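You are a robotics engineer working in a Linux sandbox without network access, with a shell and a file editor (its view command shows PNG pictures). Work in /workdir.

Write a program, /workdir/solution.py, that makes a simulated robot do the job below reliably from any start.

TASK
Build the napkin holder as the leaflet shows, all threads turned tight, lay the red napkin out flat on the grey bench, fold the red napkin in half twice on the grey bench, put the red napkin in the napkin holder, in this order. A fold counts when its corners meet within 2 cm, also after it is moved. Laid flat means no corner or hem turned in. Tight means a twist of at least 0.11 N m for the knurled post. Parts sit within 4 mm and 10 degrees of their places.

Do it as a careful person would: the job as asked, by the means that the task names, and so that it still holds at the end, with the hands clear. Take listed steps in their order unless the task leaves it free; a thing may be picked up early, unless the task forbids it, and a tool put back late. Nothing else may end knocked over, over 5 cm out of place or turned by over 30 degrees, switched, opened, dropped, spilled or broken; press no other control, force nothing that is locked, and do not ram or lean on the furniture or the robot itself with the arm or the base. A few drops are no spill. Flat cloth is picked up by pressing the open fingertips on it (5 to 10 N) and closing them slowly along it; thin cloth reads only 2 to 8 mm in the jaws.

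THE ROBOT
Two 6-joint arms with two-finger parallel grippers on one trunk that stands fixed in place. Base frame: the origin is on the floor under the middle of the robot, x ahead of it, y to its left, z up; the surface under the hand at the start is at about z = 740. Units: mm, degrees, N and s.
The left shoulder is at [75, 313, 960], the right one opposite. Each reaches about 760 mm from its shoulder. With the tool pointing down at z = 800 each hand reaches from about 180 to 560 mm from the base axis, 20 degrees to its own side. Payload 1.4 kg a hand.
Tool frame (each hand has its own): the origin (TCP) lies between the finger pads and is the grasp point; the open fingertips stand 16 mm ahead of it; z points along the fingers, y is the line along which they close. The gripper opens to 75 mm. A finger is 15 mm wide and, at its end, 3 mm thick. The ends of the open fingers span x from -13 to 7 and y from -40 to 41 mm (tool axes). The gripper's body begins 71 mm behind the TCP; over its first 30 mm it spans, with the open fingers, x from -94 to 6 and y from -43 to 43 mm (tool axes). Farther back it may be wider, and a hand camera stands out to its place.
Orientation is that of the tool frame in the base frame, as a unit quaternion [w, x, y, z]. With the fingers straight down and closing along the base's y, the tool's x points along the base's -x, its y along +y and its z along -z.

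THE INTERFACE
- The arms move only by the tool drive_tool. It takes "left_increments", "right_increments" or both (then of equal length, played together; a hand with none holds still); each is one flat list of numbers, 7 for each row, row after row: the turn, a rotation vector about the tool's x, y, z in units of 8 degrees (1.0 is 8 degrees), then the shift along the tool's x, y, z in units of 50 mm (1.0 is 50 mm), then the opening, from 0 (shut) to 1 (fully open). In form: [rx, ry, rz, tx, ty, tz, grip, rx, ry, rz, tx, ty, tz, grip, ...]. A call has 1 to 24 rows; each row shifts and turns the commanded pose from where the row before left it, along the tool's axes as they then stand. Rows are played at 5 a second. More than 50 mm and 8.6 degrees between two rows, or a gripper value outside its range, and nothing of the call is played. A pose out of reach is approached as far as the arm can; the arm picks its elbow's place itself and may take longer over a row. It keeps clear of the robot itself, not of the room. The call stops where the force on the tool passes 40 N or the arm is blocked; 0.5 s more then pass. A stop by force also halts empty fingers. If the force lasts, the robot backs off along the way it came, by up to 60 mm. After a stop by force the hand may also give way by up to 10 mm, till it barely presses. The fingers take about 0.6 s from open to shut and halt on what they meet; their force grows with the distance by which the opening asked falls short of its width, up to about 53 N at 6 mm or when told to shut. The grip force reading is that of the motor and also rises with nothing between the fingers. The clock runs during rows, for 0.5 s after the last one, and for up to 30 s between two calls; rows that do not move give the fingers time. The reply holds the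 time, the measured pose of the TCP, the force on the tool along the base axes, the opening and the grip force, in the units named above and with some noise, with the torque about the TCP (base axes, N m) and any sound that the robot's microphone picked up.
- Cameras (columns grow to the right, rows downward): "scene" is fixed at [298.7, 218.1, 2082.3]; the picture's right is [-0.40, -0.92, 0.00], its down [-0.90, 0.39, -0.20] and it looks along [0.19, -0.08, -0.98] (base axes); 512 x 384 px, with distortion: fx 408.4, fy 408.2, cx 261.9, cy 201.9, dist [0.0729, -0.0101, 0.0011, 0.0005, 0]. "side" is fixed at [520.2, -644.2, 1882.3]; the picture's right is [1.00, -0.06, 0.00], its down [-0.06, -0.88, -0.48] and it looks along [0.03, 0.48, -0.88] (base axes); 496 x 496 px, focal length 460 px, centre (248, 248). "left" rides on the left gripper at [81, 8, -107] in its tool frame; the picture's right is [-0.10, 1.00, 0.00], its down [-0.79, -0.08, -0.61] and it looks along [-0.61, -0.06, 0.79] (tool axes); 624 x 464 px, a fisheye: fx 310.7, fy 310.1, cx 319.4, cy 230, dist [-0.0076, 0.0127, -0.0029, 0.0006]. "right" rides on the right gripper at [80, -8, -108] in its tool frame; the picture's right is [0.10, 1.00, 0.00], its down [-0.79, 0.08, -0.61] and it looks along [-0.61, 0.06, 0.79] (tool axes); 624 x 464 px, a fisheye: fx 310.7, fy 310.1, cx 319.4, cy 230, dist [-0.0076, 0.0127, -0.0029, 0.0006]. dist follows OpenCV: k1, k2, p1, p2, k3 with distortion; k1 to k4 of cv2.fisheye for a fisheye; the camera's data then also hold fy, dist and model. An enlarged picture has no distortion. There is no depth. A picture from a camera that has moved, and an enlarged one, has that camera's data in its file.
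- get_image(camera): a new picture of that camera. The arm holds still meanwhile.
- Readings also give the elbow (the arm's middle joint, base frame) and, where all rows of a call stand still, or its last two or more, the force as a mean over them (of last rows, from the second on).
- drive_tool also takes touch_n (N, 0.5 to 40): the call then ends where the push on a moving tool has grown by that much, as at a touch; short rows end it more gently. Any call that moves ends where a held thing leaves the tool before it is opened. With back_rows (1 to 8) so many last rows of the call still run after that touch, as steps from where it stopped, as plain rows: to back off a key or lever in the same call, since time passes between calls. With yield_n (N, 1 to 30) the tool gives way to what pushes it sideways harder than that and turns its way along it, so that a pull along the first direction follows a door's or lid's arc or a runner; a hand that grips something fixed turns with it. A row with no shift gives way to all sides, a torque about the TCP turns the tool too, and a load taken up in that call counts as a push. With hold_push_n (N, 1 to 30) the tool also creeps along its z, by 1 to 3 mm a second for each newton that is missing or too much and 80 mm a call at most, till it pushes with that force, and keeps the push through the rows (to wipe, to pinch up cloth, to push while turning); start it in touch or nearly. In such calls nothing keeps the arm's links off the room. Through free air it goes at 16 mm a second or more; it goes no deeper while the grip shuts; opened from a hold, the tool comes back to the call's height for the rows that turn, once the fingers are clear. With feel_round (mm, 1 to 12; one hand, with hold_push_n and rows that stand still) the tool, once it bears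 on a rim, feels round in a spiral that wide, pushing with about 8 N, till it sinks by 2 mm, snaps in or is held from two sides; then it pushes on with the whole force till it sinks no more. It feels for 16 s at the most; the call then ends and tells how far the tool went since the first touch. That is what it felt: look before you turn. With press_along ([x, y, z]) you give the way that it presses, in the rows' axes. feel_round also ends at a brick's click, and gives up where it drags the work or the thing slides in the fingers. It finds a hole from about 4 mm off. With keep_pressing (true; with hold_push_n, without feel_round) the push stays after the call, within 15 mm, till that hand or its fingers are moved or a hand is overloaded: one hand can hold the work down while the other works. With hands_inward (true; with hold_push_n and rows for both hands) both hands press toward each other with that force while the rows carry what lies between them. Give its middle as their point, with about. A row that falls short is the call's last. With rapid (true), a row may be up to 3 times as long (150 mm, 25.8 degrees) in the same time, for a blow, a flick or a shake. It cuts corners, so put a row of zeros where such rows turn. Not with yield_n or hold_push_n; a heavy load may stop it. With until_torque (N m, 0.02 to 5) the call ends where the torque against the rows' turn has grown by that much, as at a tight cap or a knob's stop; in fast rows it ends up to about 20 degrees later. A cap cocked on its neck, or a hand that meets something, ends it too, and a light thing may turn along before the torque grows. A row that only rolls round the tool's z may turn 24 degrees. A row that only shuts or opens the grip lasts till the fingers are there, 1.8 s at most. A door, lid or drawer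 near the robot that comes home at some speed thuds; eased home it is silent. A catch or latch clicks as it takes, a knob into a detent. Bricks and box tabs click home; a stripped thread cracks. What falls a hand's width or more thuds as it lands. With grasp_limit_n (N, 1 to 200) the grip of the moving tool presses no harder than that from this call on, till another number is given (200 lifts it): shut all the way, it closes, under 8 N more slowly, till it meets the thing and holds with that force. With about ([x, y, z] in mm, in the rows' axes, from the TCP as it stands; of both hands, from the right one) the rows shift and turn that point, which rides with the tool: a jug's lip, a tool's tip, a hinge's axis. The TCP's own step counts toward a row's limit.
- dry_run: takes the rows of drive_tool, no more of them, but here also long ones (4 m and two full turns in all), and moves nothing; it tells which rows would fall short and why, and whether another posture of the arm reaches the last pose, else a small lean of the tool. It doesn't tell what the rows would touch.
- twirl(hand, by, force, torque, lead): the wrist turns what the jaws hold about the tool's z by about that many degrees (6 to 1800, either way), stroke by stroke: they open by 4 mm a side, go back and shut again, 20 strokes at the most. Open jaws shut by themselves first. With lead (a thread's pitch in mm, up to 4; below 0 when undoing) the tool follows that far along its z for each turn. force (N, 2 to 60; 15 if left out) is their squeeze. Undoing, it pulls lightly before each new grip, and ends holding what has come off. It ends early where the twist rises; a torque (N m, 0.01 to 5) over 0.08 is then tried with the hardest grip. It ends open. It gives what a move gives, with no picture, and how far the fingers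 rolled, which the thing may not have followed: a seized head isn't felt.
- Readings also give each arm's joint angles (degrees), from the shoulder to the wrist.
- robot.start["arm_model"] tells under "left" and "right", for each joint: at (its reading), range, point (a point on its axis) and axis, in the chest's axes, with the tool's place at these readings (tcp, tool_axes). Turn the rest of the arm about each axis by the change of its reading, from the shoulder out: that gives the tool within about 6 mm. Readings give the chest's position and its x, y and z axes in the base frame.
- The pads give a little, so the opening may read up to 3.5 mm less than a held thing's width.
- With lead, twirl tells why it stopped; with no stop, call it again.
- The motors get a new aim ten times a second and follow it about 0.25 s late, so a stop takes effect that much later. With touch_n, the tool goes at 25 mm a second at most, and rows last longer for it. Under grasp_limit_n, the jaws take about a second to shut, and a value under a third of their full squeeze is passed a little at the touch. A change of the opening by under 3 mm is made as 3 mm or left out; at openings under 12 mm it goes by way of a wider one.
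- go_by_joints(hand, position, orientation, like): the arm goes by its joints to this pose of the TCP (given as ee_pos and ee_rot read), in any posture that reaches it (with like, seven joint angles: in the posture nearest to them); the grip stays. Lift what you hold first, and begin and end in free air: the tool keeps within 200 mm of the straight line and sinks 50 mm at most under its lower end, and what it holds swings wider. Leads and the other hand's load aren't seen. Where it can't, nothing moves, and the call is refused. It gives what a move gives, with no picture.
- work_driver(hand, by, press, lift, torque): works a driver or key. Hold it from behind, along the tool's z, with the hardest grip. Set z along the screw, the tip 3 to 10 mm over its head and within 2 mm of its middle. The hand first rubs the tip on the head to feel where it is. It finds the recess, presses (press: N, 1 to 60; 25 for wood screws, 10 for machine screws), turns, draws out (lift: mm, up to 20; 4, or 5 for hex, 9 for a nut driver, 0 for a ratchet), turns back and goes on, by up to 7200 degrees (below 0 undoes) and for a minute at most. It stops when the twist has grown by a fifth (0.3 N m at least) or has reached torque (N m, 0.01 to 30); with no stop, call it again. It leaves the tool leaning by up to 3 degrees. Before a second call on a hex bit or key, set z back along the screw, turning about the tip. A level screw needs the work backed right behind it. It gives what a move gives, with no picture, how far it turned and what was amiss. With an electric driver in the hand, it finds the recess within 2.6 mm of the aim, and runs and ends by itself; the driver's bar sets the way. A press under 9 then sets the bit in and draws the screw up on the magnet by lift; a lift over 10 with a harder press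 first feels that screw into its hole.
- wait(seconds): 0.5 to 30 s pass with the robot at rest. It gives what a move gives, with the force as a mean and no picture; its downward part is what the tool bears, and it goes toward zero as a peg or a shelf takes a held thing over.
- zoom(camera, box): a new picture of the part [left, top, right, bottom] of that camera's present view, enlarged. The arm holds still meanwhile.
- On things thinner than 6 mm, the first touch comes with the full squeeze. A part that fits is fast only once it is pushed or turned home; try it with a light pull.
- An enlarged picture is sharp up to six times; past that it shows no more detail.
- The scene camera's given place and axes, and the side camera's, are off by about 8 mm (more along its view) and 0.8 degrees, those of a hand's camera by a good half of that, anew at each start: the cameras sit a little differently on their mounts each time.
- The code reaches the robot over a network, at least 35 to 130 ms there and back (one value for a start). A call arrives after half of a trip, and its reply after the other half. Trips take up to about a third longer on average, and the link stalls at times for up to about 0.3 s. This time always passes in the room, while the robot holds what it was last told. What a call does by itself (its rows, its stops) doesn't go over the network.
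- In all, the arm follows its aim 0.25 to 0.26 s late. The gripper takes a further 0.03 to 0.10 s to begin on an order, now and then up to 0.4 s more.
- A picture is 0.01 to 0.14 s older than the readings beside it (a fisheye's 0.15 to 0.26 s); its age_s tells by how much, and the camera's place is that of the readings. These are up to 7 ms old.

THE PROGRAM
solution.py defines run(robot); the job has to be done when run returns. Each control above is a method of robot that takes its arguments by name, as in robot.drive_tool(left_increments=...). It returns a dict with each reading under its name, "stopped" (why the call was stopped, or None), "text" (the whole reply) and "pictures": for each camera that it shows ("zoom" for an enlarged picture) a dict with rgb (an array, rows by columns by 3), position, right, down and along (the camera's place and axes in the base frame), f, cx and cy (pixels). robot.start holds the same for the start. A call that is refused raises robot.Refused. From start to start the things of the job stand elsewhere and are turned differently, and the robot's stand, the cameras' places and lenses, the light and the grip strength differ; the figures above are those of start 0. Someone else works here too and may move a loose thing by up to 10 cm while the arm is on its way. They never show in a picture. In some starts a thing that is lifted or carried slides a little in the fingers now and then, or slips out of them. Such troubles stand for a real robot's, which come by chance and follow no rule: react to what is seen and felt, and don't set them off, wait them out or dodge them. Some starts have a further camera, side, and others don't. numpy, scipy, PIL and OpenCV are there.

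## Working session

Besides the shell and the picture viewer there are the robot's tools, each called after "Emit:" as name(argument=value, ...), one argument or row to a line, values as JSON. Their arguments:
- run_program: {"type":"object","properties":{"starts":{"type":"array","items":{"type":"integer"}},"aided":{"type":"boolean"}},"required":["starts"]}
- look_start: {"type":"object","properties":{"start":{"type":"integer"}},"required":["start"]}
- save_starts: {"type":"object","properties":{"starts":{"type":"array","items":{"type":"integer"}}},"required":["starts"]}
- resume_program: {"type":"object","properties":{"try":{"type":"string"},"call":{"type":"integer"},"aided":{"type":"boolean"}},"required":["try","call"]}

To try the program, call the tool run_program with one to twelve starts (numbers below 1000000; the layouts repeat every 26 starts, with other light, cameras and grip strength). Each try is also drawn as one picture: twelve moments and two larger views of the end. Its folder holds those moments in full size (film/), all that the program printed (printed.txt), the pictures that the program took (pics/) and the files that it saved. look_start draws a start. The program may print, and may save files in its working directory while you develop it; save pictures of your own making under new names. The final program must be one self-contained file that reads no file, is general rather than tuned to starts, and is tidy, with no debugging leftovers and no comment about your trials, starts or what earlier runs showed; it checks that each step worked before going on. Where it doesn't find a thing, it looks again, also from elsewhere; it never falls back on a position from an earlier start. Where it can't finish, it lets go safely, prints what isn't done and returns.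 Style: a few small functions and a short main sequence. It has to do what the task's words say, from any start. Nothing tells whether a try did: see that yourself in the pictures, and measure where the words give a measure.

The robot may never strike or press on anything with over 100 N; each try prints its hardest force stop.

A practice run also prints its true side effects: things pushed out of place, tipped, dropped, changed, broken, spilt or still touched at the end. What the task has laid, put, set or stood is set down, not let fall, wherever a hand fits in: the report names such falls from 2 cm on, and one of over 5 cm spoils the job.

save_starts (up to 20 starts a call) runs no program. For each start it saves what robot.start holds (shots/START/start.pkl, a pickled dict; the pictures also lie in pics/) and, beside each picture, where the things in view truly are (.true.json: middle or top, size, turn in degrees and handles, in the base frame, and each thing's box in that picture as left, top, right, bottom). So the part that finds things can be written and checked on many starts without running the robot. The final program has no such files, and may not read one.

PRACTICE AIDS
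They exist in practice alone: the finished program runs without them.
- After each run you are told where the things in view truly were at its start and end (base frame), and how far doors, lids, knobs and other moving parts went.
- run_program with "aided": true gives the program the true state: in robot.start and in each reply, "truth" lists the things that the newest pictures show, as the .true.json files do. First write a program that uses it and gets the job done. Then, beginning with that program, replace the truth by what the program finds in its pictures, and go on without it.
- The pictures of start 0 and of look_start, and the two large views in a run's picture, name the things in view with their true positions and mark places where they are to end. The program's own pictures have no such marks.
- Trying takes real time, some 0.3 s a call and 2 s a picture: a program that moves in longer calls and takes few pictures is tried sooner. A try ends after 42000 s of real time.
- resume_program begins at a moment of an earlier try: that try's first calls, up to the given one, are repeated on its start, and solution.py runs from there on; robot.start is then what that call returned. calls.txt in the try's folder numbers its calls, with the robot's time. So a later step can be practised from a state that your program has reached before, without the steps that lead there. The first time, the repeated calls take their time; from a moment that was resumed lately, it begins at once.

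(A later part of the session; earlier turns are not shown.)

```bash
cd /workdir && cat src/a_geometry.py src/a_vision.py src/a_zshapes.py
```

```text
"""Build the napkin holder, spread the red napkin, fold it twice and lay it in the holder."""
import contextlib
import functools
import itertools

import cv2
import numpy as np
from scipy import ndimage
from scipy.optimize import least_squares
from scipy.spatial.transform import Rotation

# ---------------------------------------------------------------- geometry
# Poses are 4 x 4 matrices in the base frame; lengths are in mm, angles in degrees.

BENCH_Z = 740.0
X, Y, Z = np.eye(3)
DOWN = np.diag([-1.0, 1.0, -1.0, 1.0])


class Failed(Exception):
    """A step did not work."""


class Mishap(Failed):
    """A step went amiss, and may be tried again."""


def require(good, otherwise):
    if not good:
        raise Mishap(otherwise)


def unit(v):
    v = np.asarray(v, float)
    return v / np.maximum(np.linalg.norm(v, axis=-1, keepdims=True), 1e-9)


def norm(v):
    return np.linalg.norm(v, axis=-1)


def wrap(degrees):
    return (degrees + 180.0) % 360.0 - 180.0


def heading(v):
    return float(np.degrees(np.arctan2(v[1], v[0])))


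def pose(position=(0, 0, 0), rotation=None):
    out = np.eye(4)
    out[:3, 3] = position
    if rotation is not None:
        out[:3, :3] = rotation[:3, :3]
    return out


def shift(x=0.0, y=0.0, z=0.0):
    return pose((x, y, z))


def turn(axis, degrees):
    return pose(rotation=cv2.Rodrigues(np.radians(degrees) * unit(axis))[0])


def twist(v):
    """The pose for a shift (first three) and a rotation vector (last three)."""
    return pose(v[:3], cv2.Rodrigues(np.radians(np.asarray(v[3:6], float)))[0])


def untwist(t):
    return np.r_[t[:3, 3], Rotation.from_matrix(t[:3, :3]).as_rotvec(degrees=True)]


def inv(t):
    return np.linalg.inv(t)


def carry(t, points):
    return np.asarray(points, float) @ t[:3, :3].T + t[:3, 3]


def at(t):
    return t[:3, 3].copy()


def moved(t, by):
    return pose(by + np.zeros(3)) @ t


def blend(a, b, share):
    step = untwist(inv(a) @ b)
    return a @ twist(step * share)


def apart(a, b):
    """Distance and angle between two poses."""
    step = untwist(inv(a) @ b)
    return norm(step[:3]), norm(step[3:])


def flat_pose(x, y, yaw, z=BENCH_Z):
    return shift(x, y, z) @ turn(Z, yaw)


def frame(position, z_axis, y_hint):
    z_axis = unit(z_axis)
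    x_axis = unit(np.cross(y_hint, z_axis))
    return pose(position, np.c_[x_axis, np.cross(z_axis, x_axis), z_axis])


# ---------------------------------------------------------------- arm kinematics
# Joint angles are those of the right arm; the left arm is its mirror image.

JOINT_LOW = np.array([-148.0, -88, 2, -88, 2, -118])
JOINT_HIGH = np.array([173.0, 118, 175, 88, 178, 118])
UPPER_ARM, FOREARM, FOREARM_CRANK = 264.0, 252.24, 13.76
WRIST_DROP, WRIST_IN_TOOL = 74.0, np.array([-44.0, 0.0, -166.3])


def shoulder(side):
    return np.array([60.0, 300.0 * side, 960.0])


def arm_frames(side, q):
    """Poses of the shoulder, elbow, wrist and tool; side is 1 for left and -1 for right."""
    upper = pose(shoulder(side)) @ turn(Z, -side * q[0]) @ shift(20) @ turn(Y, q[1])
    fore = upper @ shift(z=UPPER_ARM) @ turn(Y, q[2] - 90)
    wrist = fore @ shift(245, 0, 60) @ turn(Y, q[3] - 90)
    hand = wrist @ shift(z=-WRIST_DROP) @ turn(X, side * (q[4] - 90)) @ turn(Z, side * q[5])
    return upper, fore, wrist, hand @ DOWN @ pose(-WRIST_IN_TOOL)


def forward(side, q):
    return arm_frames(side, q)[-1]


def inverse(side, tools):
    """Joint angles for one or many tool poses; the elbow bends backward where out of reach."""
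    rot = tools[..., :3, :3]
    w = tools[..., :3, 3] + rot @ WRIST_IN_TOOL - shoulder(side)
    swing = np.arctan2(w[..., 1], w[..., 0])
    c, s = np.cos(swing)[..., None], np.sin(swing)[..., None]
    rot = rot @ DOWN[:3, :3]
    row0, row1 = c * rot[..., 0, :] + s * rot[..., 1, :], c * rot[..., 1, :] - s * rot[..., 0, :]
    pitch = np.arctan2(row0[..., 2], rot[..., 2, 2])
    lean = np.arcsin(np.clip(-row1[..., 2], -1, 1))
    roll = np.arctan2(row1[..., 0], row1[..., 1])
    r = np.hypot(w[..., 0], w[..., 1]) - 20 + WRIST_DROP * np.sin(pitch)
    z = w[..., 2] + WRIST_DROP * np.cos(pitch)
    d2 = r * r + z * z
    cosine = (d2 - UPPER_ARM ** 2 - FOREARM ** 2) / (2 * UPPER_ARM * FOREARM)
    elbow = np.sign(1 - cosine) * np.arccos(np.clip(1 - np.abs(1 - cosine), -1, 1))
    lift = np.arctan2(r, z) - np.arctan2(FOREARM * np.sin(elbow), UPPER_ARM + FOREARM * np.cos(elbow))
    q = np.degrees(np.stack([-side * swing, lift, elbow, pitch - lift - elbow, side * lean, side * roll], -1))
    return q + [0, 0, FOREARM_CRANK, 180 - FOREARM_CRANK, 90, 0]


def joint_slack(q):
    """Degrees left to the nearest joint stop, with 3 mm of spare reach counted as one; negative where out of reach."""
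    room = np.minimum(q - JOINT_LOW, JOINT_HIGH - q)
    bend = np.radians(q[..., 2] - FOREARM_CRANK)
    room[..., 2] = np.minimum(JOINT_HIGH[2] - q[..., 2], np.sign(bend) * (UPPER_ARM + FOREARM) * (1 - np.cos(bend / 2)) / 3)
    return room.min(-1)


# ---------------------------------------------------------------- pictures

class View:
    """A picture with its camera; the camera's axes are right, down and along."""

    def __init__(self, data):
        self.rgb = np.ascontiguousarray(data["rgb"])
        axes = np.c_[data["right"], data["down"], data["along"]]
        self.pose = pose(data["position"], Rotation.from_matrix(axes).as_matrix())
        self.focal = np.array([data["f"], data.get("fy", data["f"])])
        self.centre = np.array([data["cx"], data["cy"]]) - 0.5
        self.dist = np.asarray(data.get("dist", np.zeros(5)), float)
        self.fisheye = data.get("model") == "fisheye"
        self.size = np.array(self.rgb.shape[1::-1])
        self.tones = {}
        self.hand = self.tool = self.width = None

    def project(self, points):
        return self.pixels(carry(inv(self.pose), points))

    def pixels(self, p):
        """Pixels of points given in the camera's own frame."""
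        k = self.dist
        if self.fisheye:
            r = np.maximum(norm(p[..., :2]), 1e-9)
            a = np.arctan2(r, p[..., 2])
            flat = p[..., :2] * (a * np.polyval([k[3], k[2], k[1], k[0], 1], a * a) / r)[..., None]
        else:
            flat = np.clip(p[..., :2] / np.maximum(p[..., 2:], 1e-3), -2, 2)
            x, y = flat[..., 0], flat[..., 1]
            r2 = x * x + y * y
            skew = np.stack([2 * k[2] * x * y + k[3] * (r2 + 2 * x * x), k[2] * (r2 + 2 * y * y) + 2 * k[3] * x * y], -1)
            flat = flat * np.polyval([k[4], k[1], k[0], 1], r2)[..., None] + skew
        return flat * self.focal + self.centre

    def rays(self, pixels):
        pixels = np.asarray(pixels, float)
        flat = (pixels - self.centre) / self.focal
        k = self.dist
        if self.fisheye:
            r = np.maximum(norm(flat), 1e-9)
            a = r
            for _ in range(5):
                a = r / np.polyval([k[3], k[2], k[1], k[0], 1], a * a)
            local = np.concatenate([flat * (np.sin(a) / r)[..., None], np.cos(a)[..., None]], -1)
        else:
            flat = cv2.undistortPoints(flat.reshape(-1, 1, 2), np.eye(3), k).reshape(flat.shape)
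            local = unit(np.concatenate([flat, np.ones_like(flat[..., :1])], -1))
        return local @ self.pose[:3, :3].T

    def on_level(self, pixels, z):
        rays = self.rays(pixels)
        return at(self.pose) + rays * ((z - self.pose[2, 3]) / rays[..., 2:])

    def inside(self, pixels, margin=2):
        return np.all((pixels >= margin) & (pixels <= self.size - 1 - margin), -1)


def sample(image, pixels):
    """Picture values at fractional pixels, given as rows by columns by 2."""
    return cv2.remap(image, np.asarray(pixels, np.float32), None, cv2.INTER_LINEAR)


# ---------------------------------------------------------------- fitting shapes to pictures

class Solid:
    """A convex piece of a thing. `look` names the colour that sets it off; with None it only hides."""

    def __init__(self, points, look=None, hides=True):
        self.points, self.look, self.hides = np.asarray(points, float), look, hides

    def placed(self, t, look=None):
        return Solid(carry(t, self.points), look, self.hides)

    def outline(self):
        """Ends of the silhouette's edges as seen from the origin, and their outward normals."""
        rays = unit(self.points)
        axis = unit(rays.mean(0))
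        for _ in range(30):
            if (rays @ axis).min() > 0.08:
                break
            axis = unit(axis + 0.1 * rays[(rays @ axis).argmin()])
        flat = rays @ frame((0, 0, 0), axis, np.eye(3)[np.abs(axis).argmin()])[:3, :3]
        order = cv2.convexHull(np.float32(1000 * flat[:, :2] / flat[:, 2:]), returnPoints=False)[:, 0]
        start, end = self.points[order], self.points[np.roll(order, -1)]
        return start, end, unit(np.cross(end, start))


def box(x, y, z):
    return np.array(list(itertools.product(x, y, z)), float)


def rod(a, b, radius, sides=20):
    a, b = np.asarray(a, float), np.asarray(b, float)
    axes = frame(a, b - a, np.eye(3)[np.abs(b - a).argmin()])[:3, :2]
    angles = np.linspace(0, 2 * np.pi, sides, endpoint=False)
    ring = radius * 1.008 * np.c_[np.cos(angles), np.sin(angles)] @ axes.T
    return np.r_[a + ring, b + ring]


def tone(view, look):
    """A picture that is high where the given look is."""
    if look not in view.tones:
        r, g, b = np.log(cv2.GaussianBlur(view.rgb.astype(np.float32), (0, 0), 0.7) + 20).transpose(2, 0, 1)
        colour = 1.3 * np.hypot(r - g, g - b)
        view.tones[look] = {"wood": colour, "metal": -colour, "dark": -(r + g + b) / 4 - colour, "teal": (g + b) / 2 - r}[look]
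    return view.tones[look]


class Unknown:
    """A pose to be estimated: a guess and its uncertainty along and about its own axes."""

    def __init__(self, guess, mm, degrees):
        self.guess = guess
        self.spread = np.maximum(np.r_[np.broadcast_to(mm, 3), np.broadcast_to(degrees, 3)], 1e-3)
        self.step = np.zeros(6)

    @property
    def value(self):
        return self.guess @ twist(self.step * self.spread)


def resolve(chain):
    out = np.eye(4)
    for link in chain:
        out = out @ (link.value if isinstance(link, Unknown) else link)
    return out


class Sight:
    """A shape in a picture. The camera's pose and the shape's are products of poses and Unknowns."""

    def __init__(self, view, camera, body, solids, screens=()):
        self.view, self.camera, self.body, self.solids, self.screens = view, camera, body, solids, screens

    def relation(self):
        return inv(resolve(self.camera)) @ resolve(self.body)

    def contour(self, spacing):
        """Points of the unhidden silhouette in the camera's frame, with tangents, normals and looks."""
        to_camera = inv(resolve(self.camera))
        solids = [s.placed(to_camera @ resolve(self.body), s.look) for s in self.solids]
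        solids += [s.placed(to_camera @ resolve(chain)) for chain, shape in self.screens for s in shape]
        solids = [s for s in solids if s.points[:, 2].max() > 5]
        outlines = [s.outline() for s in solids]
        found = [np.zeros((0, 11))]
        for index, (solid, (start, end, normal)) in enumerate(zip(solids, outlines)):
            if solid.look:
                ends = np.cumsum(norm(unit(end) - unit(start))) * self.view.focal[0]
                marks = np.arange(0.5 * spacing, ends[-1], max(spacing, ends[-1] / 400))
                place = np.interp(marks, np.r_[0, ends], np.arange(len(ends) + 1))
                k = place.astype(int)
                points = start[k] + (end[k] - start[k]) * (place - k)[:, None]
                found.append(np.c_[points, unit(end[k] - start[k]), normal[k], np.full((len(k), 2), [index, LOOKS.index(solid.look)])])
        found = np.concatenate(found)
        keep = self.view.inside(self.view.pixels(found[:, :3]), 4)
        for index, (solid, (_, _, normal)) in enumerate(zip(solids, outlines)):
            if solid.hides:
                gap = (unit(found[:, :3]) @ normal.T).max(1)
                keep &= (found[:, 9] == index) | (gap > (1.5 if solid.look else 3.0) / self.view.focal[0])
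        found = found[keep]
        return found[:, :3], found[:, 3:6], found[:, 6:9], found[:, 10].astype(int)

    def search(self, reach):
        """Look for each silhouette point's edge within `reach` pixels of where it is expected."""
        points, tangents, normals, looks = self.contour(4.0)
        self.expected = len(points)
        steps = np.arange(-np.ceil(reach) - 2, np.ceil(reach) + 2.5)
        rays = unit(points)[:, None] + normals[:, None] * steps[:, None] / self.view.focal[0]
        pixels = self.view.pixels(rays)
        profile = np.zeros(rays.shape[:2])
        for look in set(looks):
            profile[looks == look] = sample(tone(self.view, LOOKS[look]), pixels[looks == look])
        drop = (profile[:, :-2] - profile[:, 2:]) * self.view.inside(pixels[:, 1:-1])
        peak = (drop[:, 1:-1] >= drop[:, :-2]) & (drop[:, 1:-1] > drop[:, 2:]) & (drop[:, 1:-1] > 0.05)
        score = peak * np.sqrt(np.clip(drop[:, 1:-1], 0, 0.4)) * (1 - 0.5 * (steps[2:-2] / (reach + 1)) ** 2)
        good = np.flatnonzero(score.max(1, initial=0) > 0)
        k = score[good].argmax(1) + 1
        a, b, c = (drop[good, k + i] for i in (-1, 0, 1))
        offset = steps[k + 1] + 0.5 * (a - c) / (a - 2 * b + c - 1e-9)
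        self.rays = unit(unit(points[good]) + normals[good] * offset[:, None] / self.view.focal[0])
        back = inv(self.relation())
        self.points, self.tangents = carry(back, points[good]), tangents[good] @ back[:3, :3].T
        self.pixel_size = norm(points[good]) / self.view.focal[0]
        self.noise = np.hypot(0.5, 0.25 / self.pixel_size)

    def misses(self):
        """Distances in pixels from the found edges to the shape's outline."""
        t = self.relation()
        normals = unit(np.cross(self.tangents @ t[:3, :3].T, carry(t, self.points)))
        return (normals * self.rays).sum(1) * self.view.focal[0]

    def matched(self):
        return int((np.abs(self.misses()) < 2.5 * self.noise).sum())


LOOKS = ("wood", "metal", "dark", "teal")


def fit(sights, unknowns, reaches):
    """Move the Unknowns till the outlines lie on the pictures' edges; returns the share that do."""
    for reach in reaches:
        for sight in sights:
            sight.search(reach)
        noise = np.concatenate([s.noise for s in sights])
        for _ in range(3):
            misses = np.concatenate([s.misses() for s in sights])
            slopes = []
            for unknown, axis in itertools.product(unknowns, range(6)):
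                unknown.step[axis] += 0.01
                slopes.append((np.concatenate([s.misses() for s in sights]) - misses) / 0.01)
                unknown.step[axis] -= 0.01
            scale = np.hypot(1.5 * noise, 0.3 * reach)
            weight = 1 / (1 + (misses / scale) ** 2) ** 2 / (2 * scale) ** 2
            slopes, steps = np.array(slopes), np.concatenate([u.step for u in unknowns])
            spread = np.linalg.inv((slopes * weight) @ slopes.T + np.eye(len(steps)))
            steps -= spread @ ((slopes * weight) @ misses + steps)
            for i, unknown in enumerate(unknowns):
                own = slice(6 * i, 6 * i + 6)
                unknown.step, unknown.covariance = steps[own], spread[own, own] * np.outer(unknown.spread, unknown.spread)
    return sum(s.matched() for s in sights) / max(20, sum(s.expected for s in sights))


def trace(sights, name):
    pass


# ---------------------------------------------------------------- shapes

FINGER_TIP = np.array([[6.0, 0.3, 16], [-5.7, 0.3, 16], [6.0, 2.8, 16], [-5.7, 2.8, 16], [6.55, 0.3, 12.1], [6.55, 3.2, 12.1],
                       [6.56, 0.3, -11.3], [6.56, 7.4, -11.3], [-26.8, 0.3, -11.3]])
FINGER_ROOT = np.r_[FINGER_TIP[-3:], [[6.7, 5.1, -53], [6.7, 24.8, -53], [-52.4, 5.1, -44.1]]]


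def gripper(width, look=None):
    """The hand as its own camera sees it."""
    fingers = [Solid((part + [0, width / 2, 0]) * [1, s, 1], look) for s in (1, -1) for part in (FINGER_TIP, FINGER_ROOT)]
    return fingers + [Solid(box((-60, 10), (-width / 2 - 32, width / 2 + 32), (-100, -52)))]


BENCH_SIZE = np.array([790.0, 1190.0])
HOLDER_HALF, HOLDER_TOP = 142.0, 12.0
BOARD_HALF, BOARD_TOP = np.array([75.0, 150.0]), 9.0
SOCKET_X, SOCKET_Y, SOCKET_TOP = 131.0, 81.0, 25.0
STUD_X, STUD_Y, STUD_TOP = 60.0, 131.0, 22.0
SLOT_Y, SLOT_TOP = -130.5, 25.0

HOLDER = ([Solid(box((-HOLDER_HALF, HOLDER_HALF), (-HOLDER_HALF, HOLDER_HALF), (4, HOLDER_TOP)), "wood", hides=False),
           Solid(box((-39, 39), (SLOT_Y - 6, SLOT_Y + 6), (HOLDER_TOP, SLOT_TOP)), "dark")]
          + [Solid(rod((x, y, HOLDER_TOP), (x, y, SOCKET_TOP), 8, 8))
             for x in (-SOCKET_X, SOCKET_X) for y in (-SOCKET_Y, SOCKET_Y)])
STUDS = [Solid(np.r_[rod((x, STUD_Y, HOLDER_TOP), (x, STUD_Y, STUD_TOP - 1), 3), rod((x, STUD_Y, STUD_TOP - 1), (x, STUD_Y, STUD_TOP), 2)], "metal")
         for x in (-STUD_X, STUD_X)]
RIMS = [Solid(rod((x, y, SOCKET_TOP - 0.3), (x, y, SOCKET_TOP), 6.8), "metal") for x in (-SOCKET_X, SOCKET_X) for y in (-SOCKET_Y, SOCKET_Y)]
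BOARD = [Solid(box((-BOARD_HALF[0], BOARD_HALF[0]), (-BOARD_HALF[1], BOARD_HALF[1]), (0, BOARD_TOP)), "wood", hides=False)]
BOARD += [Solid(rod((x, y, BOARD_TOP), (x, y, 31), 9, 8)) for x in (-35, 35) for y in (-22, 140)]
BOARD += [Solid(box((-24, 24), (-135, -121), (BOARD_TOP, 22)))]


class Block:
    """An obstacle: a box about a pose, grown by a radius."""

    def __init__(self, centre, half, radius=0.0):
        self.back, self.half, self.radius = inv(centre), np.asarray(half, float), radius
        self.centre, self.reach = at(centre), norm(self.half) + radius

    def distance(self, points):
        over = np.abs(carry(self.back, points)) - self.half
        return norm(np.maximum(over, 0)) + np.minimum(over.max(-1), 0) - self.radius


def capsule(a, b, radius):
    a, b = np.asarray(a, float), np.asarray(b, float)
    return Block(frame((a + b) / 2, b - a, np.eye(3)[np.abs(b - a).argmin()]), (0, 0, norm(b - a) / 2), radius)


@functools.lru_cache(64)
def hand_balls(width):
    """Balls (centre, radius) that cover the hand and wrist, in the tool's frame."""
    balls = []
    for z, low, thick in ((14, -7, 3), (7, -12, 4.5), (0, -17, 5.5), (-10, -25, 7.5), (-20, -33, 11.5),
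                          (-32, -42, 16), (-46, -56, 22), (-60, -92, 25)):
        radius = thick / 2
        for x in np.linspace(low + radius, 7 - radius, int((7 - low) / max(thick, 7)) + 2):
            balls += [(x, s * (width / 2 + radius), z, radius) for s in (1, -1)]
    balls += [(x, y, -84, 17) for x in (-76, -44, -12) for y in (-30, 0, 30)]
    balls += [(-44, 0, z, 34) for z in (-115, -145)] + [(-44, 0, -180, 46), (-44, 0, -225, 50)]
    balls += [(x, 0, -120, 10) for x in (10, 30, 50, 70)] + [(90, 0, -118, 28)]
    return np.array(balls)
```

```bash
cd /workdir && cat src/b_robot.py
```

```text
# ---------------------------------------------------------------- moving the arms

JAW_SPAN = 75.0
JOINT_STIFFNESS = np.array([1.2, 1.2, 1.2, 0.3, 0.2, 0.2])  # N m per degree
FLEX = 0.35  # mm per N by which the arm bends beyond its motors


class Hand:
    """One arm. Poses are true ones: the motors' readings corrected by `offsets` and `base`."""

    def __init__(self, rig, name, side):
        self.rig, self.name, self.side = rig, name, side
        self.offsets, self.base = np.zeros(6), np.zeros(3)
        self.update(rig.robot.start)
        self.command = self.read.copy()
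        self.opening = self.width
        self.mount = inv(self.read) @ View(rig.robot.start["pictures"][name]).pose
        self.part = self.grip = self.grasp = None

    def update(self, reply):
        w, x, y, z = reply[self.name + "_ee_rot"]
        self.read = pose(reply[self.name + "_ee_pos"], Rotation.from_quat([x, y, z, w]).as_matrix())
        self.width = reply[self.name + "_grip_width"]
        self.force = np.array(reply.get(self.name + "_mean force", reply[self.name + "_wrist_force"]))

    def true(self, read):
        q = inverse(self.side, read)
        return moved(forward(self.side, q + self.offsets) @ inv(forward(self.side, q)) @ read, self.base)

    def motors(self, tool):
        """What the motors read at a true pose."""
        q = self.joints(tool)
        return forward(self.side, q) @ inv(forward(self.side, q + self.offsets)) @ moved(tool, -self.base)

    def joints(self, tools):
        """Motor angles for one or many true poses."""
        tools = np.array(tools)
        tools[..., :3, 3] -= self.base
        return inverse(self.side, tools) - self.offsets

    def slack(self, tools):
        return joint_slack(self.joints(tools))

    @property
    def pose(self):
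        return self.true(self.read)

    @property
    def aim(self):
        return self.true(self.command)

    def line(self, goal, step=45.0, start=None):
        """Poses along the straight way to the goal."""
        start = self.aim if start is None else start
        length, angle = apart(start, goal)
        count = int(max(1, np.ceil(length / step), np.ceil(angle / 7.5)))
        return [blend(start, goal, (i + 1) / count) for i in range(count)]

    def arc(self, goal, start=None):
        """Poses along the way on which all joints turn evenly."""
        start = self.aim if start is None else start
        q0, q1 = self.joints(start), self.joints(goal)
        count = max(2, int(np.abs(q1 - q0).max() / 7))
        while True:
            path = [moved(forward(self.side, q + self.offsets), self.base) for q in np.linspace(q0, q1, count + 1)]
            steps = np.array([apart(a, b) for a, b in zip(path, path[1:])]).max(0) / [45, 7.5]
            if steps.max() <= 1:
                return path[1:]
            count = max(count + 1, int(count * steps.max()))

    def rows(self, path):
        """Turn (pose, opening) pairs into increments, and advance the commanded pose."""
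        out = []
        for goal, opening in path:
            if self.slack(goal) < -8:
                raise Mishap(f"the {self.name} hand cannot reach {at(goal).round()}")
            command = self.motors(goal)
            step = untwist(inv(self.command) @ command)
            out += [*(step[3:] / 8), *(step[:3] / 50), np.clip(opening / JAW_SPAN, 0, 1)]
            self.command, self.opening = command, opening
        return [float(v) for v in out]

    def follow(self, poses, opening=None, **options):
        opening = self.opening if opening is None else opening
        return self.rig.drive({self: [(p, opening) for p in poses]}, **options)

    def go(self, goal, step=45.0, opening=None, **options):
        return self.follow(self.line(goal, step), opening, **options)

    def nudge(self, by, step=45.0, **options):
        return self.go(moved(self.aim, by), step, **options)

    def jaws(self, opening, **options):
        """Set the opening and give the fingers time."""
        self.follow([self.aim] * 2, opening, **options)
        return self.width

    def settle(self, goal, within=1.0, tries=5):
        return self.rig.settle({self: goal}, within, tries)

    def corrected(self, goal, gain=0.8, most=18.0):
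        """The aim that should bring the soft joints from where they rest to the goal."""
        q = self.joints(self.aim) + gain * (self.joints(goal) - self.joints(self.pose))
        aim = moved(forward(self.side, q + self.offsets), self.base) if joint_slack(q) > 0 else goal
        return aim if apart(aim, goal)[0] < most else goal

    def pushing(self, tool, force, point=(0, 0, 0)):
        """The aim that makes the soft joints bear on something at this pose with a force at a point of the tool."""
        q = self.joints(tool) + self.offsets
        ways = [carry(forward(self.side, q + 0.01 * e) - forward(self.side, q), point) for e in np.eye(6)]
        torques = np.array(ways) @ force / np.radians(0.01) / 1000
        return moved(forward(self.side, q + torques / JOINT_STIFFNESS), self.base)

    def picture(self):
        return self.mounted(self.rig.picture(self.name))

    def mounted(self, view):
        view.hand, view.tool, view.width = self, self.pose, self.width
        view.pose = view.tool @ self.mount
        return view


class Rig:
    """The robot with both hands and its cameras."""

    def __init__(self, robot):
        self.robot = robot
        self.left, self.right = Hand(self, "left", 1), Hand(self, "right", -1)
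        self.hands = (self.left, self.right)
        self.scene_pose = View(robot.start["pictures"]["scene"]).pose
        self.heard = ""

    def other(self, hand):
        return self.left if hand is self.right else self.right

    def update(self, reply):
        for hand in self.hands:
            hand.update(reply)
            if hand.part is not None:
                hand.part.pose = hand.pose @ hand.grasp
        self.reply = reply
        self.heard += reply.get("heard") or ""
        return reply

    def drive(self, paths, **options):
        """Play (pose, opening) pairs for one or both hands; returns why they were cut short, if they were."""
        count = max(len(path) for path in paths.values())
        paths = {hand: [(hand.aim, None)] + path + path[-1:] * (count - len(path)) for hand, path in paths.items()}
        longest = np.array([47.0, 8.1]) * (3 if options.get("rapid") else 1)
        cuts = np.max([[np.ceil(apart(a, b) / longest + 1e-6).max() for (a, _), (b, _) in zip(path, path[1:])] for path in paths.values()], 0)
        paths = {hand: [(blend(a, b, (i + 1) / n), opening) for (a, _), (b, opening), n in zip(path, path[1:], cuts) for i in range(int(n))]
                 for hand, path in paths.items()}
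        for first in range(0, int(cuts.sum()), 24):
            rows = {hand.name + "_increments": hand.rows(path[first:first + 24]) for hand, path in paths.items()}
            reply = self.update(self.robot.drive_tool(**rows, **options))
            short = [hand for hand in paths if hand.name + " hand out of reach" in reply["text"]]
            for hand in paths if reply["stopped"] else short:
                hand.command = hand.read.copy()
            if reply["stopped"] or short:
                return reply["stopped"] or "out of reach"
        return None

    def settle(self, goals, within=1.0, tries=5):
        """Correct the aims till the hands rest at their goals."""
        for _ in range(tries):
            off = {hand: goal for hand, goal in goals.items()
                   if np.any(np.array(apart(hand.pose, goal)) > [within, 0.5 * within])}
            if not off:
                break
            self.drive({hand: [(p, hand.opening) for p in hand.line(hand.corrected(goal))] for hand, goal in off.items()})

    def picture(self, camera):
        return View(self.robot.get_image(camera=camera)["pictures"][camera])

    def overview(self):
        view = self.picture("scene")
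        view.pose = self.scene_pose
        return view

    def zoom(self, view, points, least=80):
        """An enlarged picture of the part of a view that holds the points."""
        pixels = np.clip(view.project(points), 0, view.size)
        half = np.maximum(np.ptp(pixels, axis=0) / 2 + 6, least / 2 * view.size / view.size.max())
        half = np.minimum(half, view.size / 2)
        middle = np.clip((pixels.min(0) + pixels.max(0)) / 2, half, view.size - half)
        corners = [int(round(v)) for v in np.r_[middle - half, middle + half]]
        camera = view.hand.name if view.hand else "scene"
        near = View(self.robot.zoom(camera=camera, box=corners)["pictures"]["zoom"])
        near.pose, near.hand, near.tool, near.width = view.pose, view.hand, view.tool, view.width
        return near
```

```bash
cd /workdir && cat src/c_plan.py src/d_survey.py
```

```text
# ---------------------------------------------------------------- the room, and ways through it

TRUNK = [Block(shift(0, 0, 822), (148, 420, 22)), Block(shift(0, 0, 1000), (0, 0, 600), 45)]
TRUNK += [Block(shift(60, y, 900), (0, 0, 80), 68) for y in (-300, 300)]


class Room:
    """What is known of the bench and the things on it."""

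    def __init__(self, robot):
        self.rig = Rig(robot)
        self.bench = self.holder = self.board = None
        self.parts, self.heap, self.clutter = [], [], []
        self.mishaps, self.chance = 0, np.random.default_rng(0)

    def whims(self, shape):
        """Random additions to the scores of plans, so that after mishaps other plans get their turn."""
        return self.chance.normal(0, min(self.mishaps, 4), shape)

    def fixtures(self):
        """The trunk and bench, and walls that may stand beside and behind the bench."""
        x, y = BENCH_SIZE / 2
        return TRUNK + [Block(self.bench @ shift(z=-200), (x, y, 200)),
                        Block(self.bench @ shift(y=y + 215), (2000, 200, 2000)),
                        Block(self.bench @ shift(x=x + 200), (200, 2000, 2000))]

    def obstacles(self, without=()):
        blocks = self.fixtures() + self.heap + self.clutter
        if self.holder is not None:
            blocks += [Block(self.holder, (HOLDER_HALF, HOLDER_HALF, HOLDER_TOP)), Block(self.board, (*BOARD_HALF, BOARD_TOP))]
            blocks += [capsule(*carry(self.board, [(x, y, 5), (x, y, 24)]), 8) for x in (-35, 35) for y in (-22, 140)]
            blocks += [capsule(*carry(self.holder, [(x, y, 5), (x, y, SOCKET_TOP - 6)]), 7)
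                       for x in (-SOCKET_X, SOCKET_X) for y in (-SOCKET_Y, SOCKET_Y)]
            blocks += [Block(self.holder @ shift(y=SLOT_Y), (39, 6, SLOT_TOP)), Block(self.board @ shift(y=-128), (24, 7, 22))]
            blocks += [Block(self.holder @ shift(x, STUD_Y), (0, 0, STUD_TOP - 3), 3) for x in (-STUD_X, STUD_X)]
            blocks += [Block(self.board @ shift(x, -75), (0, 0, 16), 3) for x in (-41, 41)]
        for part in self.parts:
            if part not in without and part.pose is not None:
                blocks += part.blocks()
        return blocks

    def clearance(self, hand, tools, width=None, without=(), other=None, load=True):
        """For each tool pose, the least distance from the hand and its load to anything else."""
        tools = np.asarray(tools).reshape(-1, 4, 4)
        balls = hand_balls(hand.opening if width is None else width)
        if hand.part is not None and load:
            balls = np.r_[balls, place_balls(hand.grasp, hand.part.balls)]
        points = np.einsum("nij,kj->nki", tools[:, :3, :3], balls[:, :3]) + tools[:, None, :3, 3]
        least = np.full(len(tools), 200.0)
        for block in self.obstacles([*without, hand.part]):
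            near = norm(tools[:, :3, 3] - block.centre) < block.reach + 340
            if near.any():
                least[near] = np.minimum(least[near], (block.distance(points[near]) - balls[:, 3]).min(1))
        partner = self.rig.other(hand)
        if other is not False:
            theirs = arm_balls(partner, partner.aim if other is None else other) + [0, 0, 0, 20]
            theirs = theirs[theirs[:, 3] > 29]
            least = np.minimum(least, (norm(points[:, balls[:, 3] > 9, None] - theirs[:, :3])
                                       - balls[balls[:, 3] > 9, 3:] - theirs[:, 3]).min((1, 2)))
        return least


def place_balls(poses, balls):
    """Balls carried by one or many poses."""
    centres = balls[:, :3] @ np.swapaxes(poses[..., :3, :3], -1, -2) + poses[..., None, :3, 3]
    return np.concatenate([centres, np.broadcast_to(balls[:, 3:], (*centres.shape[:-1], 1))], -1)


def ball_gap(a, b):
    """The least distance from one or many sets of balls to another."""
    return (norm(a[..., None, :3] - b[:, :3]) - a[..., None, 3] - b[:, 3]).min((-1, -2))


def arm_balls(hand, tool, width=None):
    upper, fore, wrist, _ = arm_frames(hand.side, hand.joints(tool))
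    links = np.r_[np.linspace(at(upper), at(fore), 5), np.linspace(at(fore), at(wrist), 5)]
    return np.r_[place_balls(tool, hand_balls(hand.opening if width is None else width)), np.c_[links, np.full(10, 64.0)]]


def route(room, hand, goal, margin):
    """A free way through the air to the goal, as poses."""
    start = hand.aim
    ends = room.clearance(hand, [start, goal])
    best, best_gap = None, -np.inf
    aside, chance = hand.side * 110 * Y + 40 * Z, room.chance
    ways = [(0, 0, 0), (50 * Z, 50 * Z, 0), (0, 90 * Z, 0), (90 * Z, 0, 0), (110 * Z, 110 * Z, 0), (0, aside, 0), (aside, 0, 0), (aside, aside, 0),
            (-80 * start[:3, 2], 0, 0), (0, -80 * goal[:3, 2], 0), (-80 * start[:3, 2], -80 * goal[:3, 2], 0), (60 * Z, 60 * Z, 1), (0, 0, 1)]
    ways += [(chance.normal(aside / 3, 60) * (i % 3 != 0), chance.normal(aside / 3, 60) * (i % 3 != 1), i % 2) for i in range(90)]
    for leave, arrive, by_home in ways:
        stops = [moved(start, leave), *[rest_pose(hand)] * by_home, moved(goal, arrive)]
        if np.any(hand.slack(stops) < np.minimum(0.5, hand.slack([start, *[start] * by_home, goal]) - 0.1)):
            continue
        path = hand.line(stops[0]) if np.any(leave) else []
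        for a, b in zip(stops, stops[1:]):
            path += hand.arc(b, a)
        path += hand.line(goal, start=stops[-1]) if np.any(arrive) else []
        dense = [blend(a, b, share) for a, b in zip([start] + path, path) for share in (0.5, 1.0)]
        gone = np.array([[apart(p, end)[0] for end in (start, goal)] for p in dense])
        wanted = np.minimum(margin, (ends - 2 + 0.15 * gone).min(1))
        gap = (room.clearance(hand, dense) - wanted).min()
        if gap > best_gap:
            best, best_gap = path, gap
        if gap >= 0:
            break
    if best_gap < 4 - margin:
        raise Mishap(f"no free way for the {hand.name} hand to {at(goal).round()}")
    return best


def travel(room, hand, goal, opening=None):
    """Move a hand through the air; where it is held up, it tries a wider way."""
    for margin in (12, 30, 50):
        path = route(room, hand, goal, margin)
        hand.follow(path + path[-1:], opening)
        if np.all(np.array(apart(hand.pose, goal)) < np.array((9, 2.2)) * (1 if margin == 12 else 1.6)):
            return
        hand.command = hand.read.copy()
    raise Mishap(f"the {hand.name} hand is blocked")


def rest_pose(hand):
    return shift(290, 340 * hand.side, 960) @ DOWN


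def rest(room, *hands):
    for hand in hands:
        if apart(hand.aim, rest_pose(hand))[0] > 15:
            travel(room, hand, rest_pose(hand))


def park_pose(hand):
    return shift(190, 470 * hand.side, 980) @ turn(Z, 30 * hand.side) @ DOWN


def park(room, *hands):
    """Move hands out of the scene camera's way."""
    for hand in hands:
        if apart(hand.aim, park_pose(hand))[0] > 15:
            travel(room, hand, park_pose(hand))


def attitudes(tilts=(0, 15, 30, 45), step=15):
    """Tool orientations that lean from straight down by the given angles."""
    leans = [np.eye(4)] * (0 in tilts) + [turn(turn(Z, a)[:3, 0], t) for t in tilts if t for a in range(0, 360, 30)]
    return np.array([lean @ turn(Z, yaw) @ DOWN for lean in leans for yaw in range(0, 360, step)])


ATTITUDES = attitudes((0, 15, 30, 45, 60, 75))


def lookouts(room, hand, point, distances, lowest=850.0, gaze=(-0.3, 0, 1)):
    """Free, reachable tool poses whose camera has the point in the open part of its picture."""
    tools = np.concatenate([ATTITUDES] * len(distances))
    sight = np.repeat(distances, len(ATTITUDES))[:, None] * unit(gaze) + at(hand.mount)
    tools[:, :3, 3] = point - np.einsum("nij,nj->ni", tools[:, :3, :3], sight)
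    tools = tools[(hand.slack(tools) > 5) & (tools[:, 2, 3] > lowest)]
    return tools[room.clearance(hand, tools, JAW_SPAN if hand.part is None else None) > 25] if len(tools) else tools


def gaze_of(hand, tools, point):
    return unit(point - (tools @ hand.mount)[..., :3, 3])


def look_at(room, hand, point, distance, along=-Z, lowest=850.0):
    """Move a hand's camera so that it sees the point along about the given direction."""
    for stretch in (1.0, 1.3, 1.7, 2.3):
        tools = lookouts(room, hand, point, [distance * stretch], lowest)
        if len(tools):
            effort = np.abs(hand.joints(tools) - hand.joints(hand.aim)).sum(1)
            travel(room, hand, tools[np.argmax(gaze_of(hand, tools, point) @ unit(along) - effort / 1500)])
            return hand.picture()
    raise Mishap(f"the {hand.name} hand cannot look at {point.round()}")


# ---------------------------------------------------------------- finding the bench and boards, and calibrating

WIDE_SEARCH, NEAR_SEARCH, FINE_SEARCH = (50, 35, 25, 18, 12, 8, 5, 3, 2), (16, 11, 8, 5, 3, 2), (6, 4, 3, 2)


class Plan:
    """A picture redrawn as seen from straight above, for one height."""

    def __init__(self, view, z, low, high, cell):
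        self.low, self.cell = np.array(low[:2], float), cell
        self.points = np.dstack(np.meshgrid(np.arange(low[0], high[0], cell), np.arange(low[1], high[1], cell), [z], indexing="ij"))
        pixels = view.project(self.points)
        self.seen = view.inside(pixels)
        self.rgb = sample(view.rgb, pixels)
        self.logs = np.log(cv2.GaussianBlur(self.rgb.astype(np.float32), (0, 0), 0.8) + 20)

    def cells(self, points):
        return (np.asarray(points)[..., :2] - self.low) / self.cell

    def place(self, cells):
        return self.low + np.asarray(cells) * self.cell


def best_rectangle(plan, score, half, band, yaws):
    """The flat pose of the rectangle that has the highest scores just inside and the lowest just outside."""
    span = int((norm(half) + band) / plan.cell) + 1
    grid = np.dstack(np.mgrid[-span:span + 1, -span:span + 1]) * plan.cell
    best = (-np.inf, None)
    for yaw in yaws:
        over = (np.abs(grid @ turn(Z, yaw)[:2, :2]) - half).max(-1)
        kernel = np.float32(-np.sign(over) * (np.abs(over) < band))
        match = cv2.filter2D(np.float32(score * plan.seen), -1, kernel, borderType=cv2.BORDER_CONSTANT)
        cell = np.unravel_index(match.argmax(), match.shape)
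        if match[cell] > best[0]:
            best = (match[cell], flat_pose(*plan.place(cell), yaw))
    return best[1]


def within(points, centre, half):
    return (np.abs(carry(inv(centre), points)[..., :2]) < half).all(-1)


def find_bench(view):
    """The bench is a cooler grey than the walls and the floor."""
    plan = Plan(view, BENCH_Z, (-300, -1400), (1400, 1000), 10.0)
    light, warmth = plan.logs.mean(-1), plan.logs[..., 0] - plan.logs[..., 2]
    plain = plan.seen & (light > np.median(light[plan.seen]) - 0.45) & (np.abs(warmth - np.median(warmth[plan.seen])) < 0.2)
    around = ndimage.uniform_filter(warmth * plain, 21) / np.maximum(ndimage.uniform_filter(1.0 * plain, 21), 1e-3)
    return best_rectangle(plan, np.clip(around - warmth, -0.03, 0.03) * plain, BENCH_SIZE / 2, 50, range(-60, 61, 3))


def bench_colours(plan, bench):
    """Redness, yellowness and lightness, relative to the bench's grey."""
    logs = plan.logs - np.median(plan.logs[plan.seen & within(plan.points, bench, BENCH_SIZE / 2)], axis=0)
    return logs[..., 0] - logs[..., 1], logs[..., 1] - logs[..., 2], logs.mean(-1)


def own_hand(view, camera):
    """The looking hand, as a screen that hides things."""
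    return [(camera[:1], gripper(view.width))] if view.hand else []


def oriented(view, guess, turns, mark, look, before):
    """Of the turns of a board that look alike, the one nearest to how it stood, or with its mark where the picture has it."""
    options = [guess @ turn(Z, a) for a in turns]
    if before is not None:
        return min(options, key=lambda option: apart(option, before)[1])
    scores = [np.sort(sample(tone(view, look), view.project(carry(t, mark))[None])[0])[-len(mark) // 3:].mean() for t in options]
    return options[int(np.argmax(scores))]


SLOT_MARK = box(np.linspace(-30, 30, 7), (SLOT_Y - 3, SLOT_Y, SLOT_Y + 3), (SLOT_TOP - 2,))
STAND_MARK = box(np.linspace(-30, 30, 7), (-132, -128, -124), (25, 35, 45))


def sight_boards(room):
    """For the holder and the parts board, how well the scene camera shows it, and its pose."""
    view = room.rig.overview()
    plan = Plan(view, BENCH_Z + 8, (-200, -1100), (1000, 900), 5.0)
    red, yellow, _ = bench_colours(plan, room.bench)
    wood = (yellow > 0.2) & (red > 0.05) & (red < 1.3 * yellow) & within(plan.points, room.bench, BENCH_SIZE / 2)
    holder = best_rectangle(plan, wood, np.full(2, HOLDER_HALF), 40, range(0, 90, 2))
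    board = best_rectangle(plan, wood & ~within(plan.points, holder, HOLDER_HALF + 20), BOARD_HALF, 40, range(0, 180, 2))
    found = []
    for guess, shape, *marks in ((holder, HOLDER, (0, 90, 180, 270), SLOT_MARK, "dark", room.holder),
                                 (board, BOARD, (0, 180), STAND_MARK, "teal", room.board)):
        near = room.rig.zoom(view, carry(guess, shape[0].points * 1.2))
        place = Unknown(oriented(near, guess, *marks), (8, 8, 0), (0, 0, 3))
        camera = Unknown(near.pose, (0, 0, 15), 0)
        sight = Sight(near, [camera], [place], shape)
        found.append((fit([sight], [place, camera], WIDE_SEARCH[3:]), place.value))
        trace(sight, f"{found[-1][0]:.2f}")
    return found


def find_boards(room):
    """The poses of the holder and the parts board; the arms are moved where they hide them."""
    found = []
    for inward in (False, True):
        for hand in room.rig.hands:
            travel(room, hand, shift(240, 130 * hand.side, 990) @ turn(Z, -25 * hand.side) @ DOWN if inward else park_pose(hand))
        found.append(sight_boards(room))
        shares, places = zip(*(max(options, key=lambda option: option[0]) for options in zip(*found)))
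        if min(shares) > 0.85:
            break
    return places


def calibrate_mount(hand, views):
    """Find how the camera sits on the hand from the fingers' outlines."""
    mount = Unknown(hand.mount, 4.0, 0.3)
    if fit([Sight(v, [mount], [], gripper(v.width, "dark")) for v in views], [mount], WIDE_SEARCH[1:]) < 0.5:
        raise Failed(f"the {hand.name} camera does not show the fingers")
    hand.mount = mount.value


class Calibration:
    """Joint offsets of both arms, the scene camera's pose and the boards' places, from sightings of the boards."""

    def __init__(self, room):
        self.room, self.sightings = room, []
        self.guesses = (room.holder, room.board, room.rig.scene_pose)
        self.x = np.zeros(30)
        self.spread = np.r_[[0.7, 0.9, 0.9, 4, 3, 3, 18, 14, 8] * 2, [25, 25, 3] * 2, [6, 6, 9, 0.6, 0.6, 0.6]]

    def add(self, view, name, reaches=WIDE_SEARCH):
        hand, shape = view.hand, {"holder": HOLDER, "board": BOARD}[name]
        camera = Unknown(view.tool if hand else view.pose, 15 if hand else 25, 4 if hand else 1.5)
        chain = [camera, hand.mount] if hand else [camera]
        sight = Sight(view, chain, [getattr(self.room, name)], shape, own_hand(view, chain))
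        share = fit([sight], [camera], reaches)
        trace(sight, f"{name} {share:.2f}")
        if share < (0.8 if hand else 0.6):
            return False
        slop = np.diag(np.square([0.8] * 3 + [0.15] * 3 if hand else [0.3] * 3 + [0.02] * 3))
        self.sightings.append((hand, hand and inverse(hand.side, hand.read), name, inv(getattr(self.room, name)) @ camera.value,
                               np.linalg.inv(np.linalg.cholesky(camera.covariance + slop))))
        self.solve()
        return True

    def add_scene(self):
        rig = self.room.rig
        for name in ("holder", "board"):
            self.add(rig.zoom(rig.overview(), carry(getattr(self.room, name), box((-170, 170), (-170, 170), (0,)))), name, WIDE_SEARCH[2:])

    def unpack(self, x):
        x = x * self.spread
        arms = {hand: (x[9 * i:9 * i + 6], x[9 * i + 6:9 * i + 9]) for i, hand in enumerate(self.room.rig.hands)}
        boards = {name: self.guesses[i] @ flat_pose(*x[18 + 3 * i:21 + 3 * i], z=0) for i, name in enumerate(("holder", "board"))}
        return arms, boards, self.guesses[2] @ twist(x[24:])

    def errors(self, x):
        arms, boards, scene = self.unpack(x)
        out = [x]
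        for hand, joints, name, seen, weight in self.sightings:
            camera = moved(forward(hand.side, joints + arms[hand][0]), arms[hand][1]) if hand else scene
            error = weight @ untwist(inv(boards[name] @ seen) @ camera)
            out.append(error / (1 + error @ error / 25) ** 0.25)
        return np.concatenate(out)

    def solve(self):
        self.x = least_squares(self.errors, self.x, method="lm", xtol=1e-3, ftol=1e-3).x
        arms, boards, self.room.rig.scene_pose = self.unpack(self.x)
        self.room.holder, self.room.board = boards["holder"], boards["board"]
        for hand, (offsets, base) in arms.items():
            hand.offsets, hand.base = offsets, base


def varied_lookouts(room, hand, point, distances, count):
    """Poses that see the point from above, with joint angles as unlike each other as can be."""
    tools = lookouts(room, hand, point, distances, 880)
    steep = -gaze_of(hand, tools, point)[:, 2] if len(tools) else np.zeros(0)
    tools = tools[steep > min(0.75, steep.max(initial=0) - 0.1)]
    joints, chosen = hand.joints(tools) * [2, 1, 1, 1, 1, 0.5], []
    gaps = np.full(len(tools), np.inf)
    while len(chosen) < min(count, len(tools)):
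        chosen.append(int(gaps.argmax()) if chosen else int(norm(joints - joints.mean(0)).argmin()))
        gaps = np.minimum(gaps, norm(joints - joints[chosen[-1]]))
    return tools[sorted(chosen, key=lambda i: joints[i, 5])]


def survey(room):
    """Find the bench, the holder and the parts board, and calibrate arms and cameras on them."""
    rig = room.rig
    room.bench = find_bench(View(rig.robot.start["pictures"]["scene"]))
    room.holder, room.board = find_boards(room)
    calibration = Calibration(room)
    for hand, own, far in ((rig.right, "holder", "board"), (rig.left, "board", "holder")):
        views = [look_at(room, hand, at(getattr(room, own)), 380, lowest=900)]
        for opening in (40, JAW_SPAN):
            hand.jaws(opening)
            views.append(hand.picture())
        calibrate_mount(hand, views)
        good = 0
        for name, distances, count in ((own, (300, 400), 6), (far, (450, 560), 2)):
            for tool in varied_lookouts(room, hand, at(getattr(room, name)), distances, count):
                with contextlib.suppress(Failed):
                    travel(room, hand, tool)
                good += calibration.add(hand.picture(), name, WIDE_SEARCH if good < 3 else NEAR_SEARCH)
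        if good < 3:
            raise Failed(f"the {hand.name} camera does not show the boards")
        park(room, hand)
    calibration.add_scene()
```

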